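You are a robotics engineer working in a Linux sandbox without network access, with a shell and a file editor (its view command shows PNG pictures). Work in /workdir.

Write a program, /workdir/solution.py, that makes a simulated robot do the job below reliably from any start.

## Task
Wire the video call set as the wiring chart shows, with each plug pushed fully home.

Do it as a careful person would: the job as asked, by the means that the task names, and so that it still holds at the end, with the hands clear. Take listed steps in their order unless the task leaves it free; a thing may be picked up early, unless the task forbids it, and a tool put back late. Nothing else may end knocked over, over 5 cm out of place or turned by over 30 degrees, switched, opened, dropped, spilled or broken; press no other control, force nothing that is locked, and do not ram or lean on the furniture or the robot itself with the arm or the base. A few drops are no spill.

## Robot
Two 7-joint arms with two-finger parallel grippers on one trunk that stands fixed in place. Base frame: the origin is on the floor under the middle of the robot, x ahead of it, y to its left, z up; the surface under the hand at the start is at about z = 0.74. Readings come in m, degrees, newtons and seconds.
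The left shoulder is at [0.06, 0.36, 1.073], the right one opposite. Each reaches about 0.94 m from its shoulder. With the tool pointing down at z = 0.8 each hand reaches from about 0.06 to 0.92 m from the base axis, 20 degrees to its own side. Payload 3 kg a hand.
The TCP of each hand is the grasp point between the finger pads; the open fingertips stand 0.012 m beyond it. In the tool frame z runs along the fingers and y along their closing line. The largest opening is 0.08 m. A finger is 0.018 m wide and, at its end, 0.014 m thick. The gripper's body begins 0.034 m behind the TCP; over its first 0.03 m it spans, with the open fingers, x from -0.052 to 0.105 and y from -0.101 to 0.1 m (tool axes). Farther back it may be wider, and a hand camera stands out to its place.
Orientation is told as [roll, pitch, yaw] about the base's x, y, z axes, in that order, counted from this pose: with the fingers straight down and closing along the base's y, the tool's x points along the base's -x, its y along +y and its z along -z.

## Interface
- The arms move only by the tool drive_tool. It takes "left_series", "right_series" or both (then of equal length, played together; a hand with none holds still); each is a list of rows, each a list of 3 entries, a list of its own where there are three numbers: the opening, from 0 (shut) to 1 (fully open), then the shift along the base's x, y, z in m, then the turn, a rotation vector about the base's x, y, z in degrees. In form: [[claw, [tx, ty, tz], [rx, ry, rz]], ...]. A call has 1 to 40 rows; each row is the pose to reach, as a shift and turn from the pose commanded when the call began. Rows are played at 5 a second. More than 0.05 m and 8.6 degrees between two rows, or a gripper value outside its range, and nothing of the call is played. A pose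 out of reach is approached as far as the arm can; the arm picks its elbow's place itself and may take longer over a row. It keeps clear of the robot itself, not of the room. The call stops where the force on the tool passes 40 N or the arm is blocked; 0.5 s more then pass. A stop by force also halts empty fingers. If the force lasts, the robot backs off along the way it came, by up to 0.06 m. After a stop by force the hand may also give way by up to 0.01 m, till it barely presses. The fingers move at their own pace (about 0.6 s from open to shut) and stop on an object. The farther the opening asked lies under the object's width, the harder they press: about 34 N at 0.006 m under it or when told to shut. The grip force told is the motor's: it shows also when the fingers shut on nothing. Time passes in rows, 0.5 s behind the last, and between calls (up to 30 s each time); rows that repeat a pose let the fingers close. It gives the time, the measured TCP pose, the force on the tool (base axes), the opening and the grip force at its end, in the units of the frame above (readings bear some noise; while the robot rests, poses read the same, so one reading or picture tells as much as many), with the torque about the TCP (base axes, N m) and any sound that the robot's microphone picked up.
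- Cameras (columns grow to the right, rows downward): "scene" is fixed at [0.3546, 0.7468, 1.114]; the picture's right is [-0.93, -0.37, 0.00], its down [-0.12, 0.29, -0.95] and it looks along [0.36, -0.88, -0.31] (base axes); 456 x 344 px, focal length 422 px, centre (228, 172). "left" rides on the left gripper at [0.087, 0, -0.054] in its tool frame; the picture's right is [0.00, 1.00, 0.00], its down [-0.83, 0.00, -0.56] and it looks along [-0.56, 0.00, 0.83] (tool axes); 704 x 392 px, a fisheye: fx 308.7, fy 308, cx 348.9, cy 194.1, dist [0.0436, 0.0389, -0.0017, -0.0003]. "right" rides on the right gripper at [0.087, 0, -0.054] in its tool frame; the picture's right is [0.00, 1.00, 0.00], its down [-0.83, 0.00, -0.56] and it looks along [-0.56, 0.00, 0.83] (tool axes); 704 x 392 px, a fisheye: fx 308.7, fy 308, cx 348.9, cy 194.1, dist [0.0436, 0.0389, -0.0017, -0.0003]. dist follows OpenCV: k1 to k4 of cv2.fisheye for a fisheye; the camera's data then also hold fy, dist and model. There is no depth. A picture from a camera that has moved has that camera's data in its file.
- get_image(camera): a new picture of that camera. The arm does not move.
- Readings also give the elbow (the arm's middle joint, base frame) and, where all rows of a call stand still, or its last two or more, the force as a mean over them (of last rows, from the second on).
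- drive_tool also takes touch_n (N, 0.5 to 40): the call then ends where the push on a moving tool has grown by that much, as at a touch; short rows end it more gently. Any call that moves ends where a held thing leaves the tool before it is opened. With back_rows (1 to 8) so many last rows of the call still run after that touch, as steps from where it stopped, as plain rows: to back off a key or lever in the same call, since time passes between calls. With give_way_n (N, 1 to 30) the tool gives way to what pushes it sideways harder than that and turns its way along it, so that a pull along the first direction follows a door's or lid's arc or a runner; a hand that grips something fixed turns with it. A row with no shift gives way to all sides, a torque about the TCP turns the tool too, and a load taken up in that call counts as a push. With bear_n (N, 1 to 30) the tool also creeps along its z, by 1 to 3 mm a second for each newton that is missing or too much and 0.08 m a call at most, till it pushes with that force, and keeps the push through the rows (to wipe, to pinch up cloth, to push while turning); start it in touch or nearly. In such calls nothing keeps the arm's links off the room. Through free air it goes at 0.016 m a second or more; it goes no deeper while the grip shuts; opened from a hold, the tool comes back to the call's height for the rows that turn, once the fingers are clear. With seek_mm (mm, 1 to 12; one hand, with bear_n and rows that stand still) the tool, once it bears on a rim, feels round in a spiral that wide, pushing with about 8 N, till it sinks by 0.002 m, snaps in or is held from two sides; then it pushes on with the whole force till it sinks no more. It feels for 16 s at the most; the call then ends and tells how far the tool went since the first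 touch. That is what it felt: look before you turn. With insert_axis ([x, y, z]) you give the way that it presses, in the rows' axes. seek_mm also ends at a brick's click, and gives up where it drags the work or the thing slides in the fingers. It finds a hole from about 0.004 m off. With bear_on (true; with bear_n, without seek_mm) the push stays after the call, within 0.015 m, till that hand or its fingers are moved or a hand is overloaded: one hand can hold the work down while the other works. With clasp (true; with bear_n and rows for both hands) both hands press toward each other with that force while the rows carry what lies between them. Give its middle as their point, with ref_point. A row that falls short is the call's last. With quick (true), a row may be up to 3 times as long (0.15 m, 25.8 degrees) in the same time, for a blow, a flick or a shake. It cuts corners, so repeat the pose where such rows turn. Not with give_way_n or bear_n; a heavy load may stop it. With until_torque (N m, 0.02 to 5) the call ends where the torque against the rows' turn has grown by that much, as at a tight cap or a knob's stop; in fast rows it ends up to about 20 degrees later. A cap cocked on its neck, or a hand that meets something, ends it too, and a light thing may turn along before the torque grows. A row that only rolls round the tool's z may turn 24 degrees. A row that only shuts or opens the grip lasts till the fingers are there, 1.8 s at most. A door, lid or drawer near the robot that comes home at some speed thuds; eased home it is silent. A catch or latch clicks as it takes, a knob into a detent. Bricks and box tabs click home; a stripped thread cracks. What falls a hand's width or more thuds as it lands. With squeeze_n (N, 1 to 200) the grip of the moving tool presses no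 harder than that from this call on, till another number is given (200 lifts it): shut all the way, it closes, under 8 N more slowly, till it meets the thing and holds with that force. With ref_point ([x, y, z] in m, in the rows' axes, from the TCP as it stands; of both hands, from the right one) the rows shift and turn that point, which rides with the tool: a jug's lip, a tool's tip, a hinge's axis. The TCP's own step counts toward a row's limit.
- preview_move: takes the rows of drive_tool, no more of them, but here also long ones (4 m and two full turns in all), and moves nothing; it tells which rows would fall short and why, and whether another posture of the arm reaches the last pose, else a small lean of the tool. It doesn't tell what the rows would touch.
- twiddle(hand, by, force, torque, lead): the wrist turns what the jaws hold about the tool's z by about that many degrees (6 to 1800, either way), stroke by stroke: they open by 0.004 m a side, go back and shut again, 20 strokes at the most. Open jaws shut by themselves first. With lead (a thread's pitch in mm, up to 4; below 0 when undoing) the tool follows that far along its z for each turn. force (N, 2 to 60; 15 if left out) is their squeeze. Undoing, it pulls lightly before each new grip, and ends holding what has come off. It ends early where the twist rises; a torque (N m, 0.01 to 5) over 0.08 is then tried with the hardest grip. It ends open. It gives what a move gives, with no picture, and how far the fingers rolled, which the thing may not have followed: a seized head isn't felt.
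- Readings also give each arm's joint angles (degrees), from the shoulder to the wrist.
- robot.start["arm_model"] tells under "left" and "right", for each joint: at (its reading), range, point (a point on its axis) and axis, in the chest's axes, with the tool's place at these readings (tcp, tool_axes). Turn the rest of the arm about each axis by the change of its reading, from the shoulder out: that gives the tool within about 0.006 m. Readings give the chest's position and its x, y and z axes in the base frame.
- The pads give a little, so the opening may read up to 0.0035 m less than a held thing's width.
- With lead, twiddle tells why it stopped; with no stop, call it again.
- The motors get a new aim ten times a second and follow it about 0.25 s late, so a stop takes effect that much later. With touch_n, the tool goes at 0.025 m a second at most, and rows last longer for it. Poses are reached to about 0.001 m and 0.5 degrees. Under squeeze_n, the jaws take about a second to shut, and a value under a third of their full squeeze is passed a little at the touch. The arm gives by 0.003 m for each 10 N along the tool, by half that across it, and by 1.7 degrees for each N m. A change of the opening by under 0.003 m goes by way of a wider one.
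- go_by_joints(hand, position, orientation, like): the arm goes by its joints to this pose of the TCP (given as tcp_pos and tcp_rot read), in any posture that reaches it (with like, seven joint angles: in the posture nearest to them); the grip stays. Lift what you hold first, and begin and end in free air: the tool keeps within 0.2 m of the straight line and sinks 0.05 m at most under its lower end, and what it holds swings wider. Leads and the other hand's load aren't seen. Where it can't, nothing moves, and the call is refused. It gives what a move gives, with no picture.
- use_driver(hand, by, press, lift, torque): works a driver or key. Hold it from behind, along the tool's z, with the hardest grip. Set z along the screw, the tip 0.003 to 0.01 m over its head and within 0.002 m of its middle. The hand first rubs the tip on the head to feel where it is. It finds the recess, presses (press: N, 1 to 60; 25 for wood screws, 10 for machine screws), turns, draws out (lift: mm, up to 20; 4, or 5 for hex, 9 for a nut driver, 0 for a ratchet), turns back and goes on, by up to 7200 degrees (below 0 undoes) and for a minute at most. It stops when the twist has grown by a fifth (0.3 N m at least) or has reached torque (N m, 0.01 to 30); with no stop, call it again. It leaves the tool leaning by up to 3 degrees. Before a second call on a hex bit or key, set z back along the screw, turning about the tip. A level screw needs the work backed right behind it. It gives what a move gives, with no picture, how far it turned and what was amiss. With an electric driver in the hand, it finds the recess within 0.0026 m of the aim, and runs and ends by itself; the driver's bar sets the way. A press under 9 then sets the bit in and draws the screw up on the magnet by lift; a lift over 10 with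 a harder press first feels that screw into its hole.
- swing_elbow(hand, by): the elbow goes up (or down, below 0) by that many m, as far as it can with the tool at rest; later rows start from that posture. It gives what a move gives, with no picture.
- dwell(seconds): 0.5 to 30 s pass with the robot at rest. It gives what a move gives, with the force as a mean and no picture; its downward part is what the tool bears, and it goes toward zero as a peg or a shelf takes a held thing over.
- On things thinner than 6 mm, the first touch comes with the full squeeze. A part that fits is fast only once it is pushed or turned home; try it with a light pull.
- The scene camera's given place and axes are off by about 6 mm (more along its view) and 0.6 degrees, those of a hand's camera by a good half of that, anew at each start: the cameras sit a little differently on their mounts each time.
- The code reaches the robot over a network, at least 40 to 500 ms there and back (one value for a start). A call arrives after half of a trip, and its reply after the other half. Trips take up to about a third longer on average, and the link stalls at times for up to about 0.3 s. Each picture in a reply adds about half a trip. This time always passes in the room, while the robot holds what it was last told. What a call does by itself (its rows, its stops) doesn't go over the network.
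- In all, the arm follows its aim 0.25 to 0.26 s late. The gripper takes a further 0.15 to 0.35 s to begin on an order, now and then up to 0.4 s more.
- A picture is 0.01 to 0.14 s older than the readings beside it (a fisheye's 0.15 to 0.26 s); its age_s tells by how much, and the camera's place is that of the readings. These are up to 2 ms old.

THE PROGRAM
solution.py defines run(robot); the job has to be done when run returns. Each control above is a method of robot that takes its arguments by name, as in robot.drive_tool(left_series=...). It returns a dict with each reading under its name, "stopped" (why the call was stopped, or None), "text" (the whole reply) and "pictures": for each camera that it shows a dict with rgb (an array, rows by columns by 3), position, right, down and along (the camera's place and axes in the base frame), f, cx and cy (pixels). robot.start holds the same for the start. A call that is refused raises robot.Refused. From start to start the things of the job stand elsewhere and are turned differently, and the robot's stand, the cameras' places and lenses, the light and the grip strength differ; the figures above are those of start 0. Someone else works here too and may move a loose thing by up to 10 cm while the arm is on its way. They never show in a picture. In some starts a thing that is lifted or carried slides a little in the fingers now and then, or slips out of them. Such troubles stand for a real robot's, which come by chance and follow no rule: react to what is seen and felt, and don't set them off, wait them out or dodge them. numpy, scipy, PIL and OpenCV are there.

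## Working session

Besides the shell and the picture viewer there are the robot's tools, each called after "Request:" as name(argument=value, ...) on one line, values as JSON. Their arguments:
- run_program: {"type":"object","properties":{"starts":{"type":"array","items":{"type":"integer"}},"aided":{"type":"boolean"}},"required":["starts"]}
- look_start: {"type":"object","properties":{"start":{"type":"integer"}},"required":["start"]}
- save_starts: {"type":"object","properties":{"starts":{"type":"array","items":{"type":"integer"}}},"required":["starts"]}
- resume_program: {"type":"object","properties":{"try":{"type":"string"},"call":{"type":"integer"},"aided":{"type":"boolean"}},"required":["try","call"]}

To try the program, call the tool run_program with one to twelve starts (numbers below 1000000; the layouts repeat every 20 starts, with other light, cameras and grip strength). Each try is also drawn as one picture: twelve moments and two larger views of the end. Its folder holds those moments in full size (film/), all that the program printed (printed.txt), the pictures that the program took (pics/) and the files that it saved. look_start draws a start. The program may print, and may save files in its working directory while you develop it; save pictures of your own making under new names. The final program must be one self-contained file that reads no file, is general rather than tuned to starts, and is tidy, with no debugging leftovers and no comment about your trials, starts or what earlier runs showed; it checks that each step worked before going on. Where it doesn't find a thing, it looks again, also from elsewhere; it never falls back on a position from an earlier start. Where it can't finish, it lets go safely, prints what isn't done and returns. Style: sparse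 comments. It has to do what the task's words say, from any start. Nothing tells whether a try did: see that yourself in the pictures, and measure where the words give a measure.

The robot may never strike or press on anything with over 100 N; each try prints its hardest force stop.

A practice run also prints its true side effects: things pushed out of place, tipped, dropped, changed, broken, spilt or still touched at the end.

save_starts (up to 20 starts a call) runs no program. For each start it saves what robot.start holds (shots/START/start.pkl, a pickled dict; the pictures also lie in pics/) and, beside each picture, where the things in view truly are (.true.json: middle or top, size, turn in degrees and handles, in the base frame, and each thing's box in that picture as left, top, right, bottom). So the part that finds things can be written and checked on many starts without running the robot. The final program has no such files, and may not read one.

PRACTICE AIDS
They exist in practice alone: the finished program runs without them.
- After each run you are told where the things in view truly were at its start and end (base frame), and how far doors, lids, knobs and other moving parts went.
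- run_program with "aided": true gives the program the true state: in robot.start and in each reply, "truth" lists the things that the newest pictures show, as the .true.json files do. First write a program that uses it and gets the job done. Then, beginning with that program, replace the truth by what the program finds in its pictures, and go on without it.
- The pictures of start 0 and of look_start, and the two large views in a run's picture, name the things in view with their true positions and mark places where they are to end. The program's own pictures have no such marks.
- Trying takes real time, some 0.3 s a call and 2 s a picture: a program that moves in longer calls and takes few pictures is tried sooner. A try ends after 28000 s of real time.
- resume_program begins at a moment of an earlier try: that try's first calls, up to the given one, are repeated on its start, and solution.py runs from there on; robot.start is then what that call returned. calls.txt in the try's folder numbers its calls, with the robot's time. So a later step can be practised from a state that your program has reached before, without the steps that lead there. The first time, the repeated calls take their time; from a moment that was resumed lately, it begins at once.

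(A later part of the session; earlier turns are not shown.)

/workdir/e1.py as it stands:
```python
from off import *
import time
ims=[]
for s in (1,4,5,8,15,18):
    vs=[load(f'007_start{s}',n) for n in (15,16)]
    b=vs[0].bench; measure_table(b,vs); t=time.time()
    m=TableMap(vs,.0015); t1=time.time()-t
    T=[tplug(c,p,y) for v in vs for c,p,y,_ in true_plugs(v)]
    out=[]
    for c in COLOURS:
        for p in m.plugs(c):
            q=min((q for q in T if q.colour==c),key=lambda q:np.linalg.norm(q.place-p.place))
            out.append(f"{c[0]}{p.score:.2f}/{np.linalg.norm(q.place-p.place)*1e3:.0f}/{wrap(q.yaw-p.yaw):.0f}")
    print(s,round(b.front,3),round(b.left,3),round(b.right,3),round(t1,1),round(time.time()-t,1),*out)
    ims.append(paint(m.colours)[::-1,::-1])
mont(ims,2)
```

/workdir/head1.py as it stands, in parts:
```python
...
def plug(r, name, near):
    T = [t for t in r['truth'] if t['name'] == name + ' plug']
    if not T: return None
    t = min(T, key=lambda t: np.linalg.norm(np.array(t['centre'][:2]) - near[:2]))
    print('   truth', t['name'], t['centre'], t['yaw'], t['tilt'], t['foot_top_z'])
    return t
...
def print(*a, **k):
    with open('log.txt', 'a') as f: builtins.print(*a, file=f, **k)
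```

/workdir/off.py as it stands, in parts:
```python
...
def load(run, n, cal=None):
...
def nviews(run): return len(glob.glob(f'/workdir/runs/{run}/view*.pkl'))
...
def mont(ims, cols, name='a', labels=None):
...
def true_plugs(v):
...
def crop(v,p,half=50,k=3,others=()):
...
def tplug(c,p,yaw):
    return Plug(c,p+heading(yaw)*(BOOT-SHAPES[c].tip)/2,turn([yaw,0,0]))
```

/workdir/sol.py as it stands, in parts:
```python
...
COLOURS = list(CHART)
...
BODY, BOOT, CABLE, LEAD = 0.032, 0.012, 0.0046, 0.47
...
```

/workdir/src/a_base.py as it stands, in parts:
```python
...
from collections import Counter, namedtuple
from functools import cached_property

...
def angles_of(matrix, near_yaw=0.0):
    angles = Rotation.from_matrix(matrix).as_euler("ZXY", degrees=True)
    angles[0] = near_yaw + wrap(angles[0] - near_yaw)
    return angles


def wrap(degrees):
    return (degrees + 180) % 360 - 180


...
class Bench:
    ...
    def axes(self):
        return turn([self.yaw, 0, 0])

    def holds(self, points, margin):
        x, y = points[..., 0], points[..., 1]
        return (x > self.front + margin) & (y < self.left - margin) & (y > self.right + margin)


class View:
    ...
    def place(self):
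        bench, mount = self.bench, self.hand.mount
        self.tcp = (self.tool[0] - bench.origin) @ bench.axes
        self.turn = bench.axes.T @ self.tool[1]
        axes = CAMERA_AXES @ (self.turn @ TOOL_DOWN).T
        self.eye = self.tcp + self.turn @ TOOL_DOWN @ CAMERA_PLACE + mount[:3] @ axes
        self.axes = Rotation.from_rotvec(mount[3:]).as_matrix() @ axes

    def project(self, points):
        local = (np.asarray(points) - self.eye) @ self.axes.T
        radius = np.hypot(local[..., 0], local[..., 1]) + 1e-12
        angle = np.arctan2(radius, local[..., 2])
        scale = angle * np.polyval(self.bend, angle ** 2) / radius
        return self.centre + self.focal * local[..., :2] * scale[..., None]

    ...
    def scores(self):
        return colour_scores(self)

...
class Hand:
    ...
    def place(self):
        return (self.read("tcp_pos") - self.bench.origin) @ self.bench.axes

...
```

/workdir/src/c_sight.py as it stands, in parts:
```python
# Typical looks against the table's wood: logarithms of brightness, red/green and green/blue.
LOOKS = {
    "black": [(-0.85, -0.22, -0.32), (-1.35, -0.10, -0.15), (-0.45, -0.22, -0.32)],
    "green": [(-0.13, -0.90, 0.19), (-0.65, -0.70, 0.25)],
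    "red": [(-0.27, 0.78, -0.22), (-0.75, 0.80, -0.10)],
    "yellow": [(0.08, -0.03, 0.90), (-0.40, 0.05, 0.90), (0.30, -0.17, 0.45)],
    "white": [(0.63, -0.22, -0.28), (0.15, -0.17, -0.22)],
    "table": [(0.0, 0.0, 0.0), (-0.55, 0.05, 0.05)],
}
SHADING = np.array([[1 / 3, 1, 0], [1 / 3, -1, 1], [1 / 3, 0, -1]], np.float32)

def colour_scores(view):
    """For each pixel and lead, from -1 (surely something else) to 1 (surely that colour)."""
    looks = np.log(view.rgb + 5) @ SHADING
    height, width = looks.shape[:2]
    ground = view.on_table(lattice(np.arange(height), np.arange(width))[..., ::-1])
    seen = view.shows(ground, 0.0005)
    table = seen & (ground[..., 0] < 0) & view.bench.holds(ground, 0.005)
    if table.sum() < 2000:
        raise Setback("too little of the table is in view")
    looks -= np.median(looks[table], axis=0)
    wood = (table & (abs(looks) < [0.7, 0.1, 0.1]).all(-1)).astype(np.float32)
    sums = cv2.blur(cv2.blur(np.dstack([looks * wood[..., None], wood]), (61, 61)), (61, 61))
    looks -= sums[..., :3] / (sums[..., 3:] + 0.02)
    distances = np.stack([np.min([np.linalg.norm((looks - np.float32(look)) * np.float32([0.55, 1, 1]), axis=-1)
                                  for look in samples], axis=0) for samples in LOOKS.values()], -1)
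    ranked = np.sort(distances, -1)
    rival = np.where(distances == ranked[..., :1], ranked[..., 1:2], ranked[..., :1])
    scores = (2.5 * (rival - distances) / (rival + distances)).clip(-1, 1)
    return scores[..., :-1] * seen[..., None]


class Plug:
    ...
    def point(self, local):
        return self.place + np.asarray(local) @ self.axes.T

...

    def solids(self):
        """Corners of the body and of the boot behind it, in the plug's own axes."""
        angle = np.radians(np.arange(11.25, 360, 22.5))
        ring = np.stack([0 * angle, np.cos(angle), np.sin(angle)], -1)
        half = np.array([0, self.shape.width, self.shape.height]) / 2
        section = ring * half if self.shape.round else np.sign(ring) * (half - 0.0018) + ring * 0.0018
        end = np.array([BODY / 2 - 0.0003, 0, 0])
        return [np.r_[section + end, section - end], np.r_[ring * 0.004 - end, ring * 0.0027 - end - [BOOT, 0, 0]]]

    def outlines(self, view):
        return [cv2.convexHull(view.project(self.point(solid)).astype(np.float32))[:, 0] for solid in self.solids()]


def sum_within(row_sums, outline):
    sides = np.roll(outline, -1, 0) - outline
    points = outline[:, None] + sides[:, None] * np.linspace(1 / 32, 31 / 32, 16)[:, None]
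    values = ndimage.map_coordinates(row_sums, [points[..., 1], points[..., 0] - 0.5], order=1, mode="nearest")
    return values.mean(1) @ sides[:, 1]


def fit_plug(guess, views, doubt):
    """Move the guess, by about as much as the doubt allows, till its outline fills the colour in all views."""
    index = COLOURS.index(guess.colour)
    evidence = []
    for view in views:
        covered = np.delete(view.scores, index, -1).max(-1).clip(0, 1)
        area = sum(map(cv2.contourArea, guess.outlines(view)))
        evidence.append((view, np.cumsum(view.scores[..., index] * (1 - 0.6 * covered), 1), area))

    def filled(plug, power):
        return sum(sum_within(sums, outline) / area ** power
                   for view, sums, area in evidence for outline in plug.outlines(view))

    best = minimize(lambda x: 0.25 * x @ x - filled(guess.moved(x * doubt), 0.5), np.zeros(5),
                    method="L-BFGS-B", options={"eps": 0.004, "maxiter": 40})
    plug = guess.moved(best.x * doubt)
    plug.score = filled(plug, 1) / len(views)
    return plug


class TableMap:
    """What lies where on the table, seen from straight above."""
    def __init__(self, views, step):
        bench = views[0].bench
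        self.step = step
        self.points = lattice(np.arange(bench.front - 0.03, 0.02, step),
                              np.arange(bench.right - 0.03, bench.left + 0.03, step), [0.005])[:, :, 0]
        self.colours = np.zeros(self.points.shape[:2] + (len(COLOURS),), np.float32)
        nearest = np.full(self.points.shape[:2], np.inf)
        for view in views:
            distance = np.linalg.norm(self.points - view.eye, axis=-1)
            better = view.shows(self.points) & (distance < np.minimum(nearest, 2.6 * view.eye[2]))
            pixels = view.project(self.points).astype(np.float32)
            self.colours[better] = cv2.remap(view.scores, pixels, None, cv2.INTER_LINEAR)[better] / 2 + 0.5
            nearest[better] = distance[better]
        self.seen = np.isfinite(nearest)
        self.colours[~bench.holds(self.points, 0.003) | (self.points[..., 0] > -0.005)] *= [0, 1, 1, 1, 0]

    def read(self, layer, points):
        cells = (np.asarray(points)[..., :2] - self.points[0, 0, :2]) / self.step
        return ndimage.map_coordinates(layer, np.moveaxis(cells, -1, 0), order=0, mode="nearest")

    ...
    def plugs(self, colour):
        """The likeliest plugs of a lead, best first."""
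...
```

View /workdir/v/a.png

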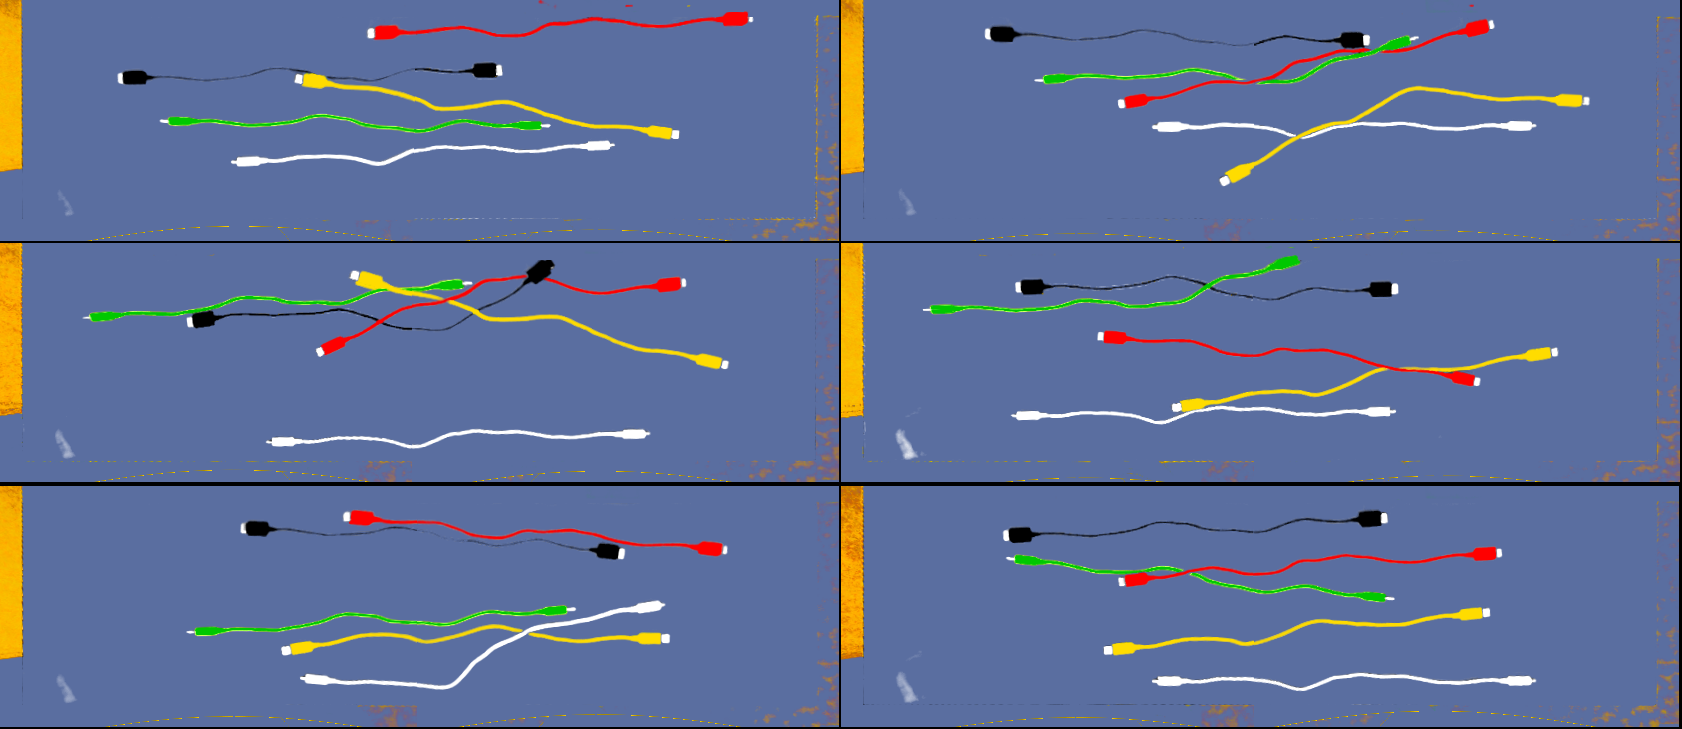

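```bash
cd /workdir && python3 - <<'EOF'
s=open('/workdir/src/c_sight.py').read()
s=s.replace('''"green": [(-0.13, -0.90, 0.19), (-0.65, -0.70, 0.25)],''','''"green": [(-0.13, -0.90, 0.19), (-0.65, -0.65, 0.25), (-0.15, -0.55, 0.10)],''')
s=s.replace('''"table": [(0.0, 0.0, 0.0), (-0.55, 0.05, 0.05)],''','''"table": [(0.0, 0.0, 0.0), (-0.45, 0.06, 0.08), (-0.08, -0.22, 0.04)],''')
s=s.replace('''(0.15, -0.17, -0.22)''','''(0.20, -0.19, -0.24)''')
s=s.replace('''        self.colours[~bench.holds(self.points, 0.003) | (self.points[..., 0] > -0.005)] *= [0, 1, 1, 1, 0]
''','''        self.colours[self.points[..., 0] > -0.005] *= [0, 1, 1, 1, 0]
        self.colours[~bench.holds(self.points, 0.003)] = 0
''')
open('/workdir/src/c_sight.py','w').write(s)
EOF
cat > e2.py <<'EOF'
from off import *
import time
ims=[]; lab=[]
D=np.array([.005,.005,.002,10,5])
for s in (1,4,5,8,15,18):
    r=f'007_start{s}'; prev=None
    for n in range(17,nviews(r)+1):
        v=load(r,n); t=time.time()
        T=[tplug(c,p,y) for c,p,y,_ in true_plugs(v)]
        q=min(T,key=lambda q:np.linalg.norm((q.place-v.tcp)[:2]*[.3,1]))
        m=TableMap([v],.0015); ps=m.plugs(q.colour)
        p=max(ps,key=lambda p:p.score-np.linalg.norm(p.place-q.place))
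        f=fit_plug(p,[v],D)
        e=lambda p:np.r_[(p.place-q.place)@q.axes*1e3,wrap(p.yaw-q.yaw),p.score*100].round(0).astype(int)
        low=v.tcp[2]<.1
        print(s,n,q.colour[:3],int(q.place[2]*1e3),e(p),e(f),e(fit_plug(p,[v,prev],D)) if low else '',round(time.time()-t,1))
        if low or (n%3==0): ims+=crop(v,f,50 if not low else 75,2 if not low else 4/3); lab+=[f'{s}/{n}','']
        prev=v
mont(ims[:48],8,labels=lab)
EOF
python3 e2.py
```

```text
1 17 bla 6 [ 0 -1 -1 -1 99] [ 0  0 -1  0 87]  0.7
1 18 bla 6 [ 3  0 -1  6 93] [ 1  0 -2  0 88] [ 1  0 -1  0 87] 1.0
1 19 gre 6 [ 1  1 -1  1 99] [ 0  1 -1  1 97]  0.8
1 20 gre 6 [ 2  1 -1  1 93] [-1  1 -1  1 97] [ 0  1 -2  1 96] 1.2
1 21 red 6 [-2 -1 -1 -2 99] [-1  0 -1 -2 93]  0.9
1 22 yel 6 [-1 -2  0  0 99] [-1  0  0 -1 99]  0.8
1 23 yel 6 [ 7 -1  0  0 97] [ -1   0   3   0 102] [ -1   0   1  -1 102] 1.2
1 24 whi 6 [  2  -1   0  -2 100] [  1   1   2   0 102]  0.7
1 25 whi 6 [ 3  1  0 -2 97] [ 1  1  0  1 97] [ 0  1  1  1 98] 1.0
1 26 bla 6 [-1  1 -1 -1 98] [-1  0 -1 -1 91]  0.7
1 27 gre 6 [ 0  0 -1  1 99] [ 0 -1  1  0 99]  0.8
1 28 gre 6 [ 0  0 -1  1 95] [-2  0  0  0 97] [-1  0 -1  0 97] 1.0
1 29 red 6 [-1  1 -1 -2 95] [ 0  0 -1 -2 93]  0.7
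1 30 yel 6 [ 0  2  0  0 98] [ 0  0  1  0 98]  0.7
1 31 whi 6 [-2  0  0 -2 99] [ -1  -1   2   0 101]  0.8
1 32 whi 6 [ 1  0  0 -2 98] [ -3   0   2   0 103] [ -1   0   0   0 100] 1.1
4 17 bla 5 [ 0 -2  0  1 99] [ 0 -1  0  0 89]  0.8
4 18 gre 5 [-1  0  0  3 98] [ 0  0  0  0 96]  0.8
4 19 gre 5 [-1  0  0  3 95] [-1  0  0  0 94] [-1  0  0  0 95] 0.9
4 20 red 5 [ 0  0  0 -2 99] [ 0  0  0 -1 92]  0.8
4 21 yel 6 [-2 -1  0  2 99] [ 0  0  0  0 95]  0.8
4 22 yel 6 [ 6  0  0  2 97] [ 0  0  0  0 97] [ 0  0 -1  0 95] 1.1
4 23 whi 5 [ -1  -1   1   0 100] [  0   1   1   0 100]  0.8
4 24 whi 5 [ 4  1  1  0 97] [-2  0  2  0 96] [ 0  0  0  0 98] 1.2
4 25 bla 5 [-1  1  0  0 95] [ 0 -1  0  0 91]  0.9
4 26 gre 5 [ 0  1  0 -3 99] [ -1  -1   2   1 103]  0.9
4 27 red 5 [ 0  2  0  2 97] [-1  1  0  2 95]  1.0
4 28 yel 5 [ 0  1  1  3 99] [ 0 -1  2 -1 99]  0.7
4 29 whi 5 [  0   0   1   0 100] [  0  -1   3   0 103]  0.8
4 30 whi 5 [  3   0   1   0 100] [ -3   0   3   0 105] [  0   0   1   0 101] 1.2
5 17 bla 5 [ 0  0  0 -2 99] [ 1  0  0  0 94]  0.7
5 18 bla 5 [-6  1  0 -2 57] [-5  0  0  1 29] [ 1  0  0  0 61] 1.3
5 19 gre 5 [ 0 -1  0  2 98] [ 0  0  0  0 97]  0.8
5 20 gre 5 [ 0 -1  0  2 94] [-1  0  0  0 92] [-1  0  0  0 94] 1.1
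5 21 red 5 [  0  -1   0  -3 100] [ 0 -1 -1  0 93]  0.8
5 22 yel 6 [-1 -1  0  2 95] [-1  0  0 -1 99]  0.7
5 23 whi 5 [  0  -1   1  -1 100] [ 0  0  1 -1 99]  0.7
5 24 whi 5 [ 6  1  1 -1 94] [  0   0   1   0 100] [ 0  0  1  0 99] 1.1
5 25 bla 9 [ 3  4 -4  1 96] [ 2  2 -3  2 93]  0.7
5 26 gre 5 [ 0  1  0  2 98] [-1 -2  2  0 99]  0.8
5 27 red 5 [ 0  1  0  1 99] [ 0  0  0 -1 94]  0.6
5 28 yel 5 [-2  2  1 -2 99] [-1  0  2 -2 99]  0.7
5 29 whi 5 [  0   0   1  -1 100] [  0  -2   4   0 103]  1.0
5 30 whi 5 [ 3  0  1 -1 98] [ -4  -1   4   0 109] [ -1  -1   1   0 103] 1.3
8 17 bla 5 [ 0 -2  0 -2 99] [ 0  0  0 -2 88]  0.8
8 18 gre 5 [ 0 -1  0  4 97] [ 0  0  0  0 96]  0.8
8 19 red 5 [ 1  0  0  5 99] [ 0  0  0  2 92]  0.8
8 20 yel 5 [ 0 -1  1 -1 98] [ 0  0  1  0 96]  0.8
8 21 yel 5 [ 6  0  1 -1 96] [ 0  0  1  0 91] [ 0  0  0  0 94] 1.4
8 22 whi 5 [  1  -1   1  -1 100] [ 1  0  1 -1 99]  0.8
8 23 whi 5 [ 6  0  1 -1 98] [ 1  0  0 -1 96] [ 0  0  1 -1 97] 1.2
8 24 bla 5 [ 0  1  0 -1 99] [ 0  0  0 -1 92]  0.9
8 25 gre 5 [-1  2  0 -2 99] [ -1   0   2   3 100]  0.9
8 26 red 5 [-1  1  0 -3 99] [ 0  0  0 -1 94]  0.9
8 27 red 5 [ 4  0  0 -3 95] [ 1  0  1  0 91] [ 0  0  0  0 94] 1.3
8 28 yel 5 [ 0  2  1 -1 98] [-1  0  2 -1 99]  0.9
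8 29 whi 5 [  0   2   1  -1 100] [  0  -1   4  -1 104]  0.9
8 30 whi 5 [ 3  0  1 -1 99] [ -3   0   3  -1 106] [ -1   0   2  -1 102] 1.1
15 17 bla 5 [ 1 -1  0  2 98] [ 1  0  0  2 88]  0.6
15 18 gre 5 [ 0  0  0  6 96] [ 0  0  0  1 96]  0.8
15 19 gre 5 [ 3  0  0  6 91] [ 0  0  0  0 96] [ 0  0  0  1 96] 0.8
15 20 red 5 [ 0 -2  0 -2 97] [ 0  0  0 -1 95]  0.7
15 21 yel 5 [-1 -2  1 -2 98] [ 0  0  1 -1 98]  0.8
15 22 yel 5 [ 5  0  1 -2 87] [-1  0  0  0 83] [ 0  0  1 -1 90] 1.2
15 23 whi 5 [  0  -1   1  -2 100] [ 0 -1  1 -2 99]  0.8
15 24 whi 5 [ 6 -1  1 -2 95] [ -1   0   1  -1 103] [ -1   0   1  -1 101] 1.6
15 25 bla 5 [ 0  1  0  1 98] [ 0  1  0  1 92]  0.9
15 26 gre 5 [ 0  0  0  3 98] [  0  -1   2  -1 100]  0.9
15 27 gre 5 [ 3  0  0  3 96] [ -2   0   1   0 101] [ -1   0   1   0 100] 1.3
15 28 red 5 [-1  0  0  0 99] [-1  0  0  1 92]  0.8
15 29 yel 5 [ 0  1  1  0 98] [ 0  0  2 -1 99]  1.0
15 30 whi 5 [  0   1   1  -1 100] [ -1  -1   4  -1 104]  0.8
15 31 whi 5 [ 5  0  1 -1 99] [ -4   0   3  -1 111] [ -1   0   2  -1 105] 1.5
18 17 bla 5 [ 0 -1  0 -3 99] [ 0 -1  0 -1 89]  0.8
18 18 gre 5 [ 0  0  0  6 99] [ 0  0  0  1 97]  0.8
18 19 gre 5 [ 3  0  0  6 97] [-1  0  1  0 99] [ 0  0  0  0 98] 0.9
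18 20 red 5 [-1 -1  0  1 99] [ 0  0  0  0 90]  0.8
18 21 yel 5 [ 0  0  1  2 98] [ 0  0  1  0 97]  0.7
18 22 yel 5 [ 6  1  1  2 92] [-1  0  0  0 92] [ 0  0  0 -1 93] 0.8
18 23 whi 5 [  0  -1   1   0 100] [  0   0   1   0 100]  0.6
18 24 whi 5 [ 5  1  1  0 97] [-1  1  1  0 97] [ 0  1  2  0 98] 1.1
18 25 bla 5 [ 0  2  0  5 97] [ 0  1  0  1 90]  0.7
18 26 gre 5 [-1  1  0  6 99] [  0  -1   2   1 100]  0.6
18 27 gre 5 [-1  1  0 -1 96] [-3  0  2  0 97] [ 0  0  0  0 97] 1.0
18 28 red 5 [-1  2  0 -3 99] [-1  0  0  0 94]  0.8
18 29 yel 5 [-1  1  1  2 99] [ 0 -1  2 -1 98]  0.9
18 30 whi 5 [  0   2   1   0 100] [  0  -1   4   0 103]  0.9
18 31 whi 5 [  3   0   1   0 100] [ -3   0   4   0 106] [  0   0   2   0 102] 1.3
```

View /workdir/v/a.png

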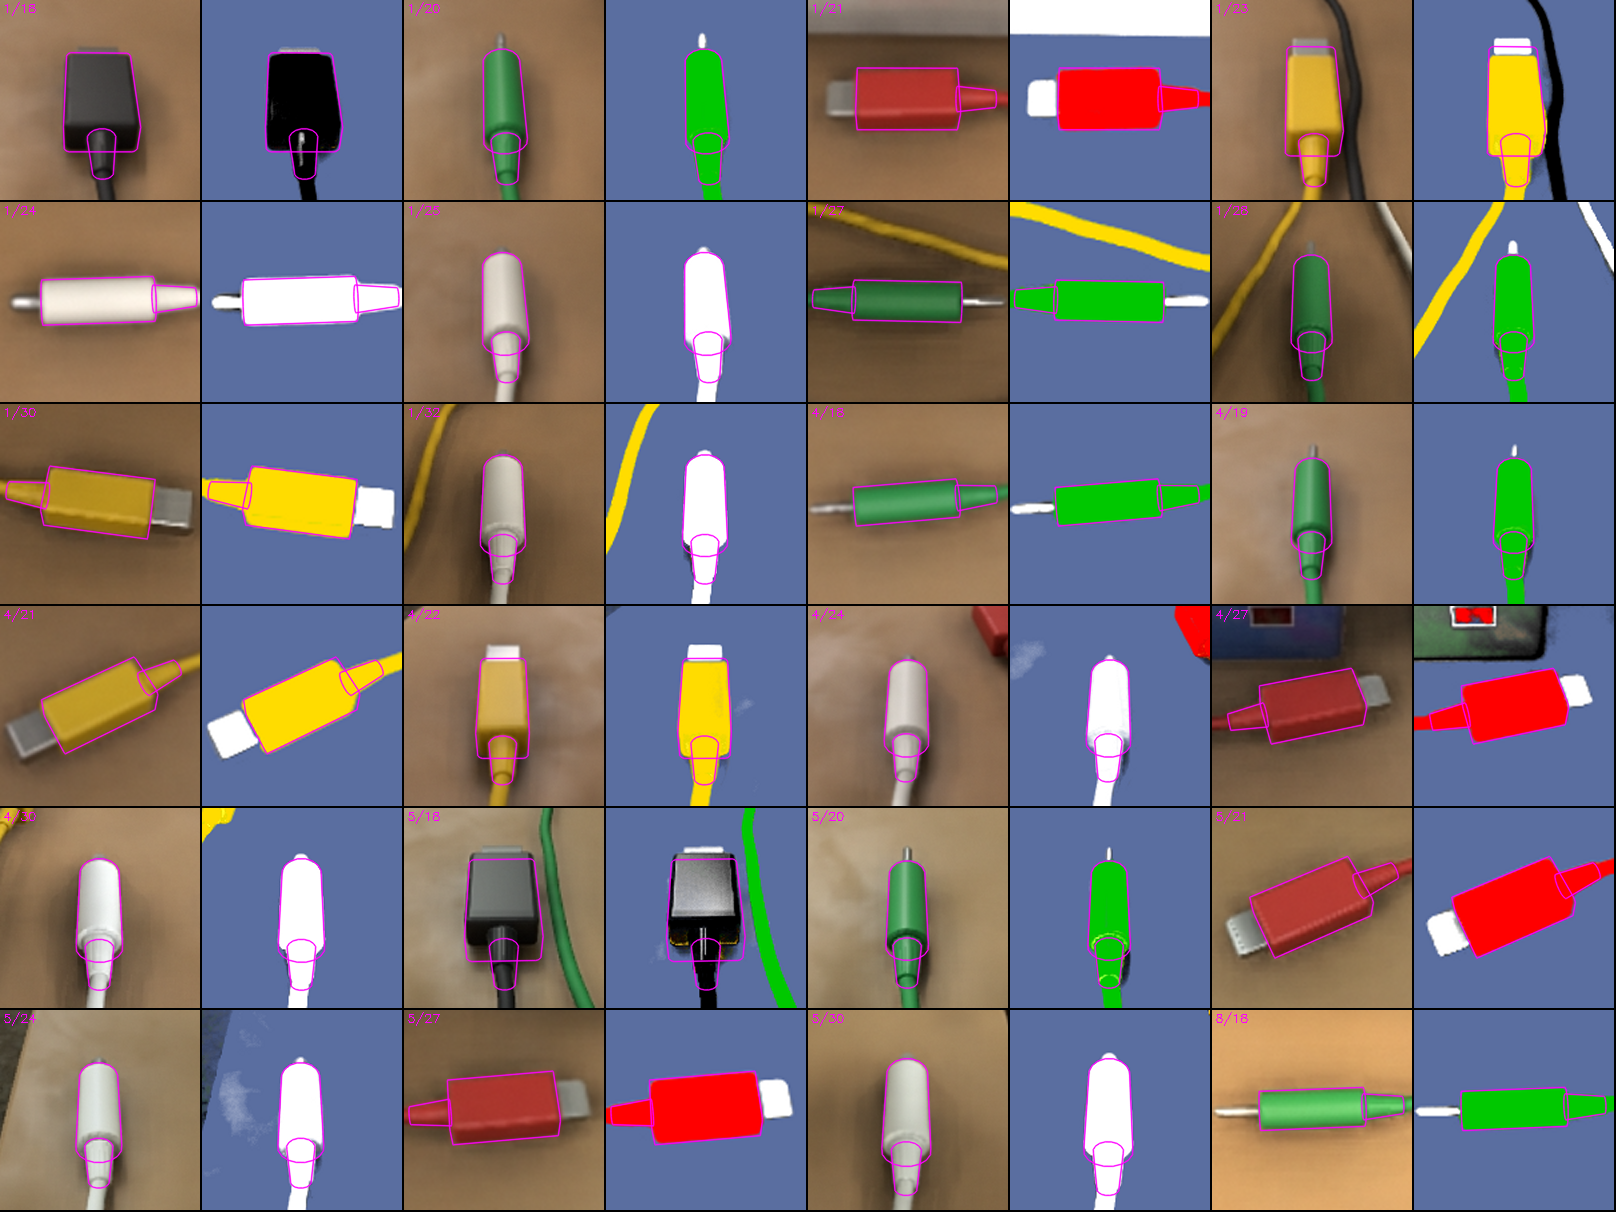

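```bash
cd /workdir && python3 - <<'EOF'
s=open('/workdir/src/c_sight.py').read()
old=s[s.index('LOOKS = {'):s.index('SHADING')]
s=s.replace(old,'''LOOKS = {
    "grey": [(-1.35, -0.10, -0.15), (-0.85, -0.22, -0.32), (-0.50, -0.18, -0.26), (-0.15, -0.21, -0.28),
             (0.20, -0.20, -0.26), (0.63, -0.22, -0.28)],
    "green": [(-0.13, -0.90, 0.19), (-0.65, -0.65, 0.25), (-0.15, -0.55, 0.10)],
    "red": [(-0.27, 0.75, -0.22), (-0.75, 0.75, -0.10), (-0.05, 0.50, -0.25)],
    "yellow": [(0.08, -0.03, 0.90), (-0.40, 0.05, 0.90), (0.30, -0.17, 0.45)],
    "table": [(0.0, 0.0, 0.0), (-0.45, 0.06, 0.08), (-0.08, -0.22, 0.04), (0.20, -0.06, -0.07)],
}
''')
s=s.replace('''    scores = (2.5 * (rival - distances) / (rival + distances)).clip(-1, 1)
    return scores[..., :-1] * seen[..., None]
''','''    scores = dict(zip(LOOKS, np.moveaxis(2.5 * (rival - distances) / (rival + distances), -1, 0)))
    scores["black"] = np.minimum(scores["grey"], 8 * (0.15 - looks[..., 0]))
    scores["white"] = np.minimum(scores["grey"], 8 * (0.05 + looks[..., 0]))
    return np.dstack([scores[colour] for colour in COLOURS]).clip(-1, 1) * seen[..., None]
''')
old=s[s.index('    def solids(self):'):s.index('def sum_within')]
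s=s.replace(old,'''    def outlines(self, view):
        return [hull(view.project(self.point(solid))) for solid in plug_solids(self.shape)]


@lru_cache
def plug_solids(shape):
    """Corners of the body and of the boot behind it, in the plug's own axes."""
    angle = np.radians(np.arange(11.25, 360, 22.5))
    ring = np.stack([0 * angle, np.cos(angle), np.sin(angle)], -1)
    core = (ring if shape.round else np.sign(ring)) * (np.array([0, shape.width, shape.height]) / 2 - 0.0018)
    body = [core + ring * radius + [end * (BODY / 2 - inset), 0, 0]
            for end in (1, -1) for radius, inset in ((0.0019, 0.0012), (0.0007, 0.0))]
    boot = [ring * 0.004 - [BODY / 2, 0, 0], ring * 0.0028 - [BODY / 2 + BOOT, 0, 0]]
    return np.concatenate(body), np.concatenate(boot)


def hull(pixels):
    return cv2.convexHull(pixels.astype(np.float32))[:, 0]


''')
old=s[s.index('    def filled(plug, power):'):s.index('    best = minimize')]
s=s.replace(old,'''    def filled(plug, power):
        total = 0.0
        for view, sums, area in evidence:
            body, boot = plug.outlines(view)
            shared, both = cv2.intersectConvexConvex(body, boot)
            twice = sum_within(sums, hull(both)) if shared > 0 else 0.0
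            total += (sum_within(sums, body) + sum_within(sums, boot) - twice) / area ** power
        return total

''')
s=s.replace('''method="L-BFGS-B", options={"eps": 0.004, "maxiter": 40})''','''method="BFGS", options={"eps": 0.003, "maxiter": 30})''')
s=s.replace("covered = np.delete(view.scores, index, -1).max(-1).clip(0, 1)\n","covered = (view.scores.max(-1) > 0) & (view.scores[..., index] < 0)\n").replace("(1 - 0.6 * covered)","(1 - 0.4 * covered)")
open('/workdir/src/c_sight.py','w').write(s)
EOF
cat > e2.py <<'EOF'
from off import *
import time
ims=[]; lab=[]; E={}
D=np.array([.005,.005,.0015,10,4])
for s in (1,4,5,8,15,18):
    r=f'007_start{s}'; prev=None
    for n in range(17,nviews(r)+1):
        v=load(r,n); t=time.time()
        T=[tplug(c,p,y) for c,p,y,_ in true_plugs(v)]
        q=min(T,key=lambda q:np.linalg.norm((q.place-v.tcp)[:2]*[.3,1]))
        m=TableMap([v],.0015); ps=m.plugs(q.colour)
        p=max(ps,key=lambda p:p.score-np.linalg.norm(p.place-q.place))
        f=fit_plug(p,[v],D)
        e=lambda p:np.r_[(p.place-q.place)@q.axes*1e3,wrap(p.yaw-q.yaw),angles_of(p.axes)[2],p.score*100]
        low=v.tcp[2]<.1
        E.setdefault((q.colour,'low' if low else 'top'),[]).append(e(f))
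        if low: E.setdefault((q.colour,'two'),[]).append(e(fit_plug(p,[v,prev],D)))
        if low and q.colour in('black','white'): ims+=crop(v,f,50 if not low else 75,2 if not low else 4/3); lab+=[f'{s}/{n}','']
        prev=v
for k in sorted(E): print(k,len(E[k]),np.mean(E[k],0).round(1),np.min(E[k],0).round(1),np.max(E[k],0).round(1))
print(time.time()-t)
mont(ims[:16],8,labels=lab)
EOF
python3 e2.py; python3 e1.py
```

```text
Traceback (most recent call last):
  File "/workdir/e2.py", line 1, in <module>
    from off import *
  File "/workdir/off.py", line 3, in <module>
    from sol import *
  File "/workdir/sol.py", line 514, in <module>
    @lru_cache
     ^^^^^^^^^
NameError: name 'lru_cache' is not defined
Traceback (most recent call last):
  File "/workdir/e1.py", line 1, in <module>
    from off import *
  File "/workdir/off.py", line 3, in <module>
    from sol import *
  File "/workdir/sol.py", line 514, in <module>
    @lru_cache
     ^^^^^^^^^
NameError: name 'lru_cache' is not defined
```

```bash
cd /workdir && sed -i 's/from functools import cached_property/from functools import cached_property, lru_cache/' src/a_base.py && python3 e1.py; python3 e2.py
```

```text
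1 -0.31 0.592 -0.606 0.7 2.0 b0.96/1/1 b0.94/3/-6 g0.95/2/-1 g0.95/2/-1 g0.53/32/-1 g0.51/31/-1 r0.98/1/2 r0.98/3/2 y0.98/1/-0 y0.97/2/-0 w0.92/1/2 w0.91/1/2
4 -0.31 0.592 -0.606 0.8 2.0 b0.94/1/-0 b0.93/3/6 g0.98/2/3 g0.94/2/-3 g0.52/32/-5 r0.98/1/-2 r0.97/3/2 y0.99/2/-3 y0.97/6/-2 w0.94/1/-0 w0.93/2/-0
5 -0.308 0.59 -0.608 0.8 2.0 b0.97/1/2 b0.91/7/-1 g0.97/2/-2 g0.95/1/-2 g0.59/32/178 g0.52/29/-2 r0.99/3/-1 r0.98/2/3 y0.98/2/2 y0.91/3/-2 y0.55/33/6 w0.86/1/1 w0.85/2/1
8 -0.308 0.59 -0.608 0.7 1.9 b0.96/1/1 b0.96/3/2 g0.99/3/2 g0.94/1/3 g0.58/32/-5 g0.53/30/-4 r0.99/0/-5 r0.97/2/3 y0.99/2/1 y0.97/4/1 w0.93/2/1 w0.92/1/1
15 -0.31 0.592 -0.606 0.7 1.8 b0.95/1/5 b0.95/2/-1 g0.95/0/-3 g0.92/1/-6 g0.51/31/-3 r0.99/1/0 r0.97/2/2 y0.98/1/-0 y0.97/4/2 w0.96/2/1 w0.85/2/2 w0.55/29/1
18 -0.31 0.592 -0.604 0.7 1.8 b0.96/3/3 b0.95/2/-5 g0.97/0/-6 g0.96/3/-6 g0.54/30/-6 g0.52/33/-6 r0.99/1/3 r0.98/2/-1 y0.98/1/-2 y0.97/1/-2 w0.92/1/-0 w0.91/2/-0
('black', 'low') 2 [ 0.1  0.2 -0.8  0.5 -2.2 83.4] [-1.  -0.2 -1.7  0.3 -2.5 80.4] [ 1.3  0.5  0.1  0.6 -1.9 86.4]
('black', 'top') 12 [ 0.4  0.1 -0.2  0.4  0.3 90.5] [-0.8 -0.7 -3.1 -1.5 -1.6 85.1] [ 1.9  2.5  0.6  4.8  1.5 93.6]
('black', 'two') 2 [-0.   0.1 -0.4  1.  -0.3 84.4] [-0.6 -0.2 -0.9  0.8 -0.8 83.1] [ 0.6  0.3  0.   1.1  0.2 85.8]
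('green', 'low') 8 [-0.7  0.1 -0.2  0.3 -3.4 87.7] [-1.4 -0.3 -1.  -0.3 -4.1 83.3] [ 0.2  0.6  0.7  0.9 -2.8 92. ]
('green', 'top') 12 [-0.1 -0.1  0.5 -0.   0.9 96. ] [-0.7 -1.  -0.6 -1.5 -0.3 93.4] [ 0.3  1.   1.4  1.3  1.9 99.1]
('green', 'two') 8 [-0.2  0.1 -0.3  0.3 -1.2 90.8] [-0.6 -0.3 -1.5 -0.4 -1.8 88. ] [ 0.2  0.6  0.9  0.9 -0.5 94.4]
('red', 'low') 1 [ 0.2  0.1 -0.3  0.  -1.4 92.7] [ 0.2  0.1 -0.3  0.  -1.4 92.7] [ 0.2  0.1 -0.3  0.  -1.4 92.7]
('red', 'top') 12 [-0.3 -0.   0.1 -0.2  0.3 93.8] [-1.  -1.7 -0.8 -2.6 -0.7 87.8] [ 0.5  0.5  0.5  0.9  1.3 96.2]
('red', 'two') 1 [-0.2  0.1 -0.1 -0.1 -1.5 92.6] [-0.2  0.1 -0.1 -0.1 -1.5 92.6] [-0.2  0.1 -0.1 -0.1 -1.5 92.6]
('white', 'low') 12 [ 0.7  0.2 -0.  -0.1 -1.9 78. ] [-1.6 -0.6 -1.4 -0.8 -3.6 48.7] [ 2.6  0.7  1.4  0.8  0.4 96.9]
('white', 'top') 12 [ 0.2 -0.1  1.2  0.1  1.  97.6] [-0.8 -1.3  0.4 -1.  -0.1 94.7] [ 1.2  0.9  2.   1.1  1.9 99.5]
('white', 'two') 12 [ 0.1  0.1  0.7 -0.3 -0.6 86.8] [-0.6 -0.7 -0.6 -0.8 -2.5 72.6] [ 0.8  0.5  1.6  0.1  1.6 97.5]
('yellow', 'low') 5 [-0.3  0.   0.  -0.4 -3.4 86. ] [-0.8 -0.2 -0.8 -0.9 -7.  76.2] [ 1.   0.3  0.9 -0.  -0.5 97.8]
('yellow', 'top') 12 [-0.4 -0.   0.7 -0.1  0.5 95.7] [-0.9 -0.5 -0.3 -0.7 -0.4 92.3] [ 0.   0.7  1.3  0.4  1.4 98.1]
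('yellow', 'two') 5 [-0.4 -0.1  0.2 -0.3 -0.1 89.9] [-1.  -0.3 -0.6 -0.8 -0.6 84.7] [-0.1  0.2  0.7 -0.   0.2 97.3]
0.7311317920684814
```

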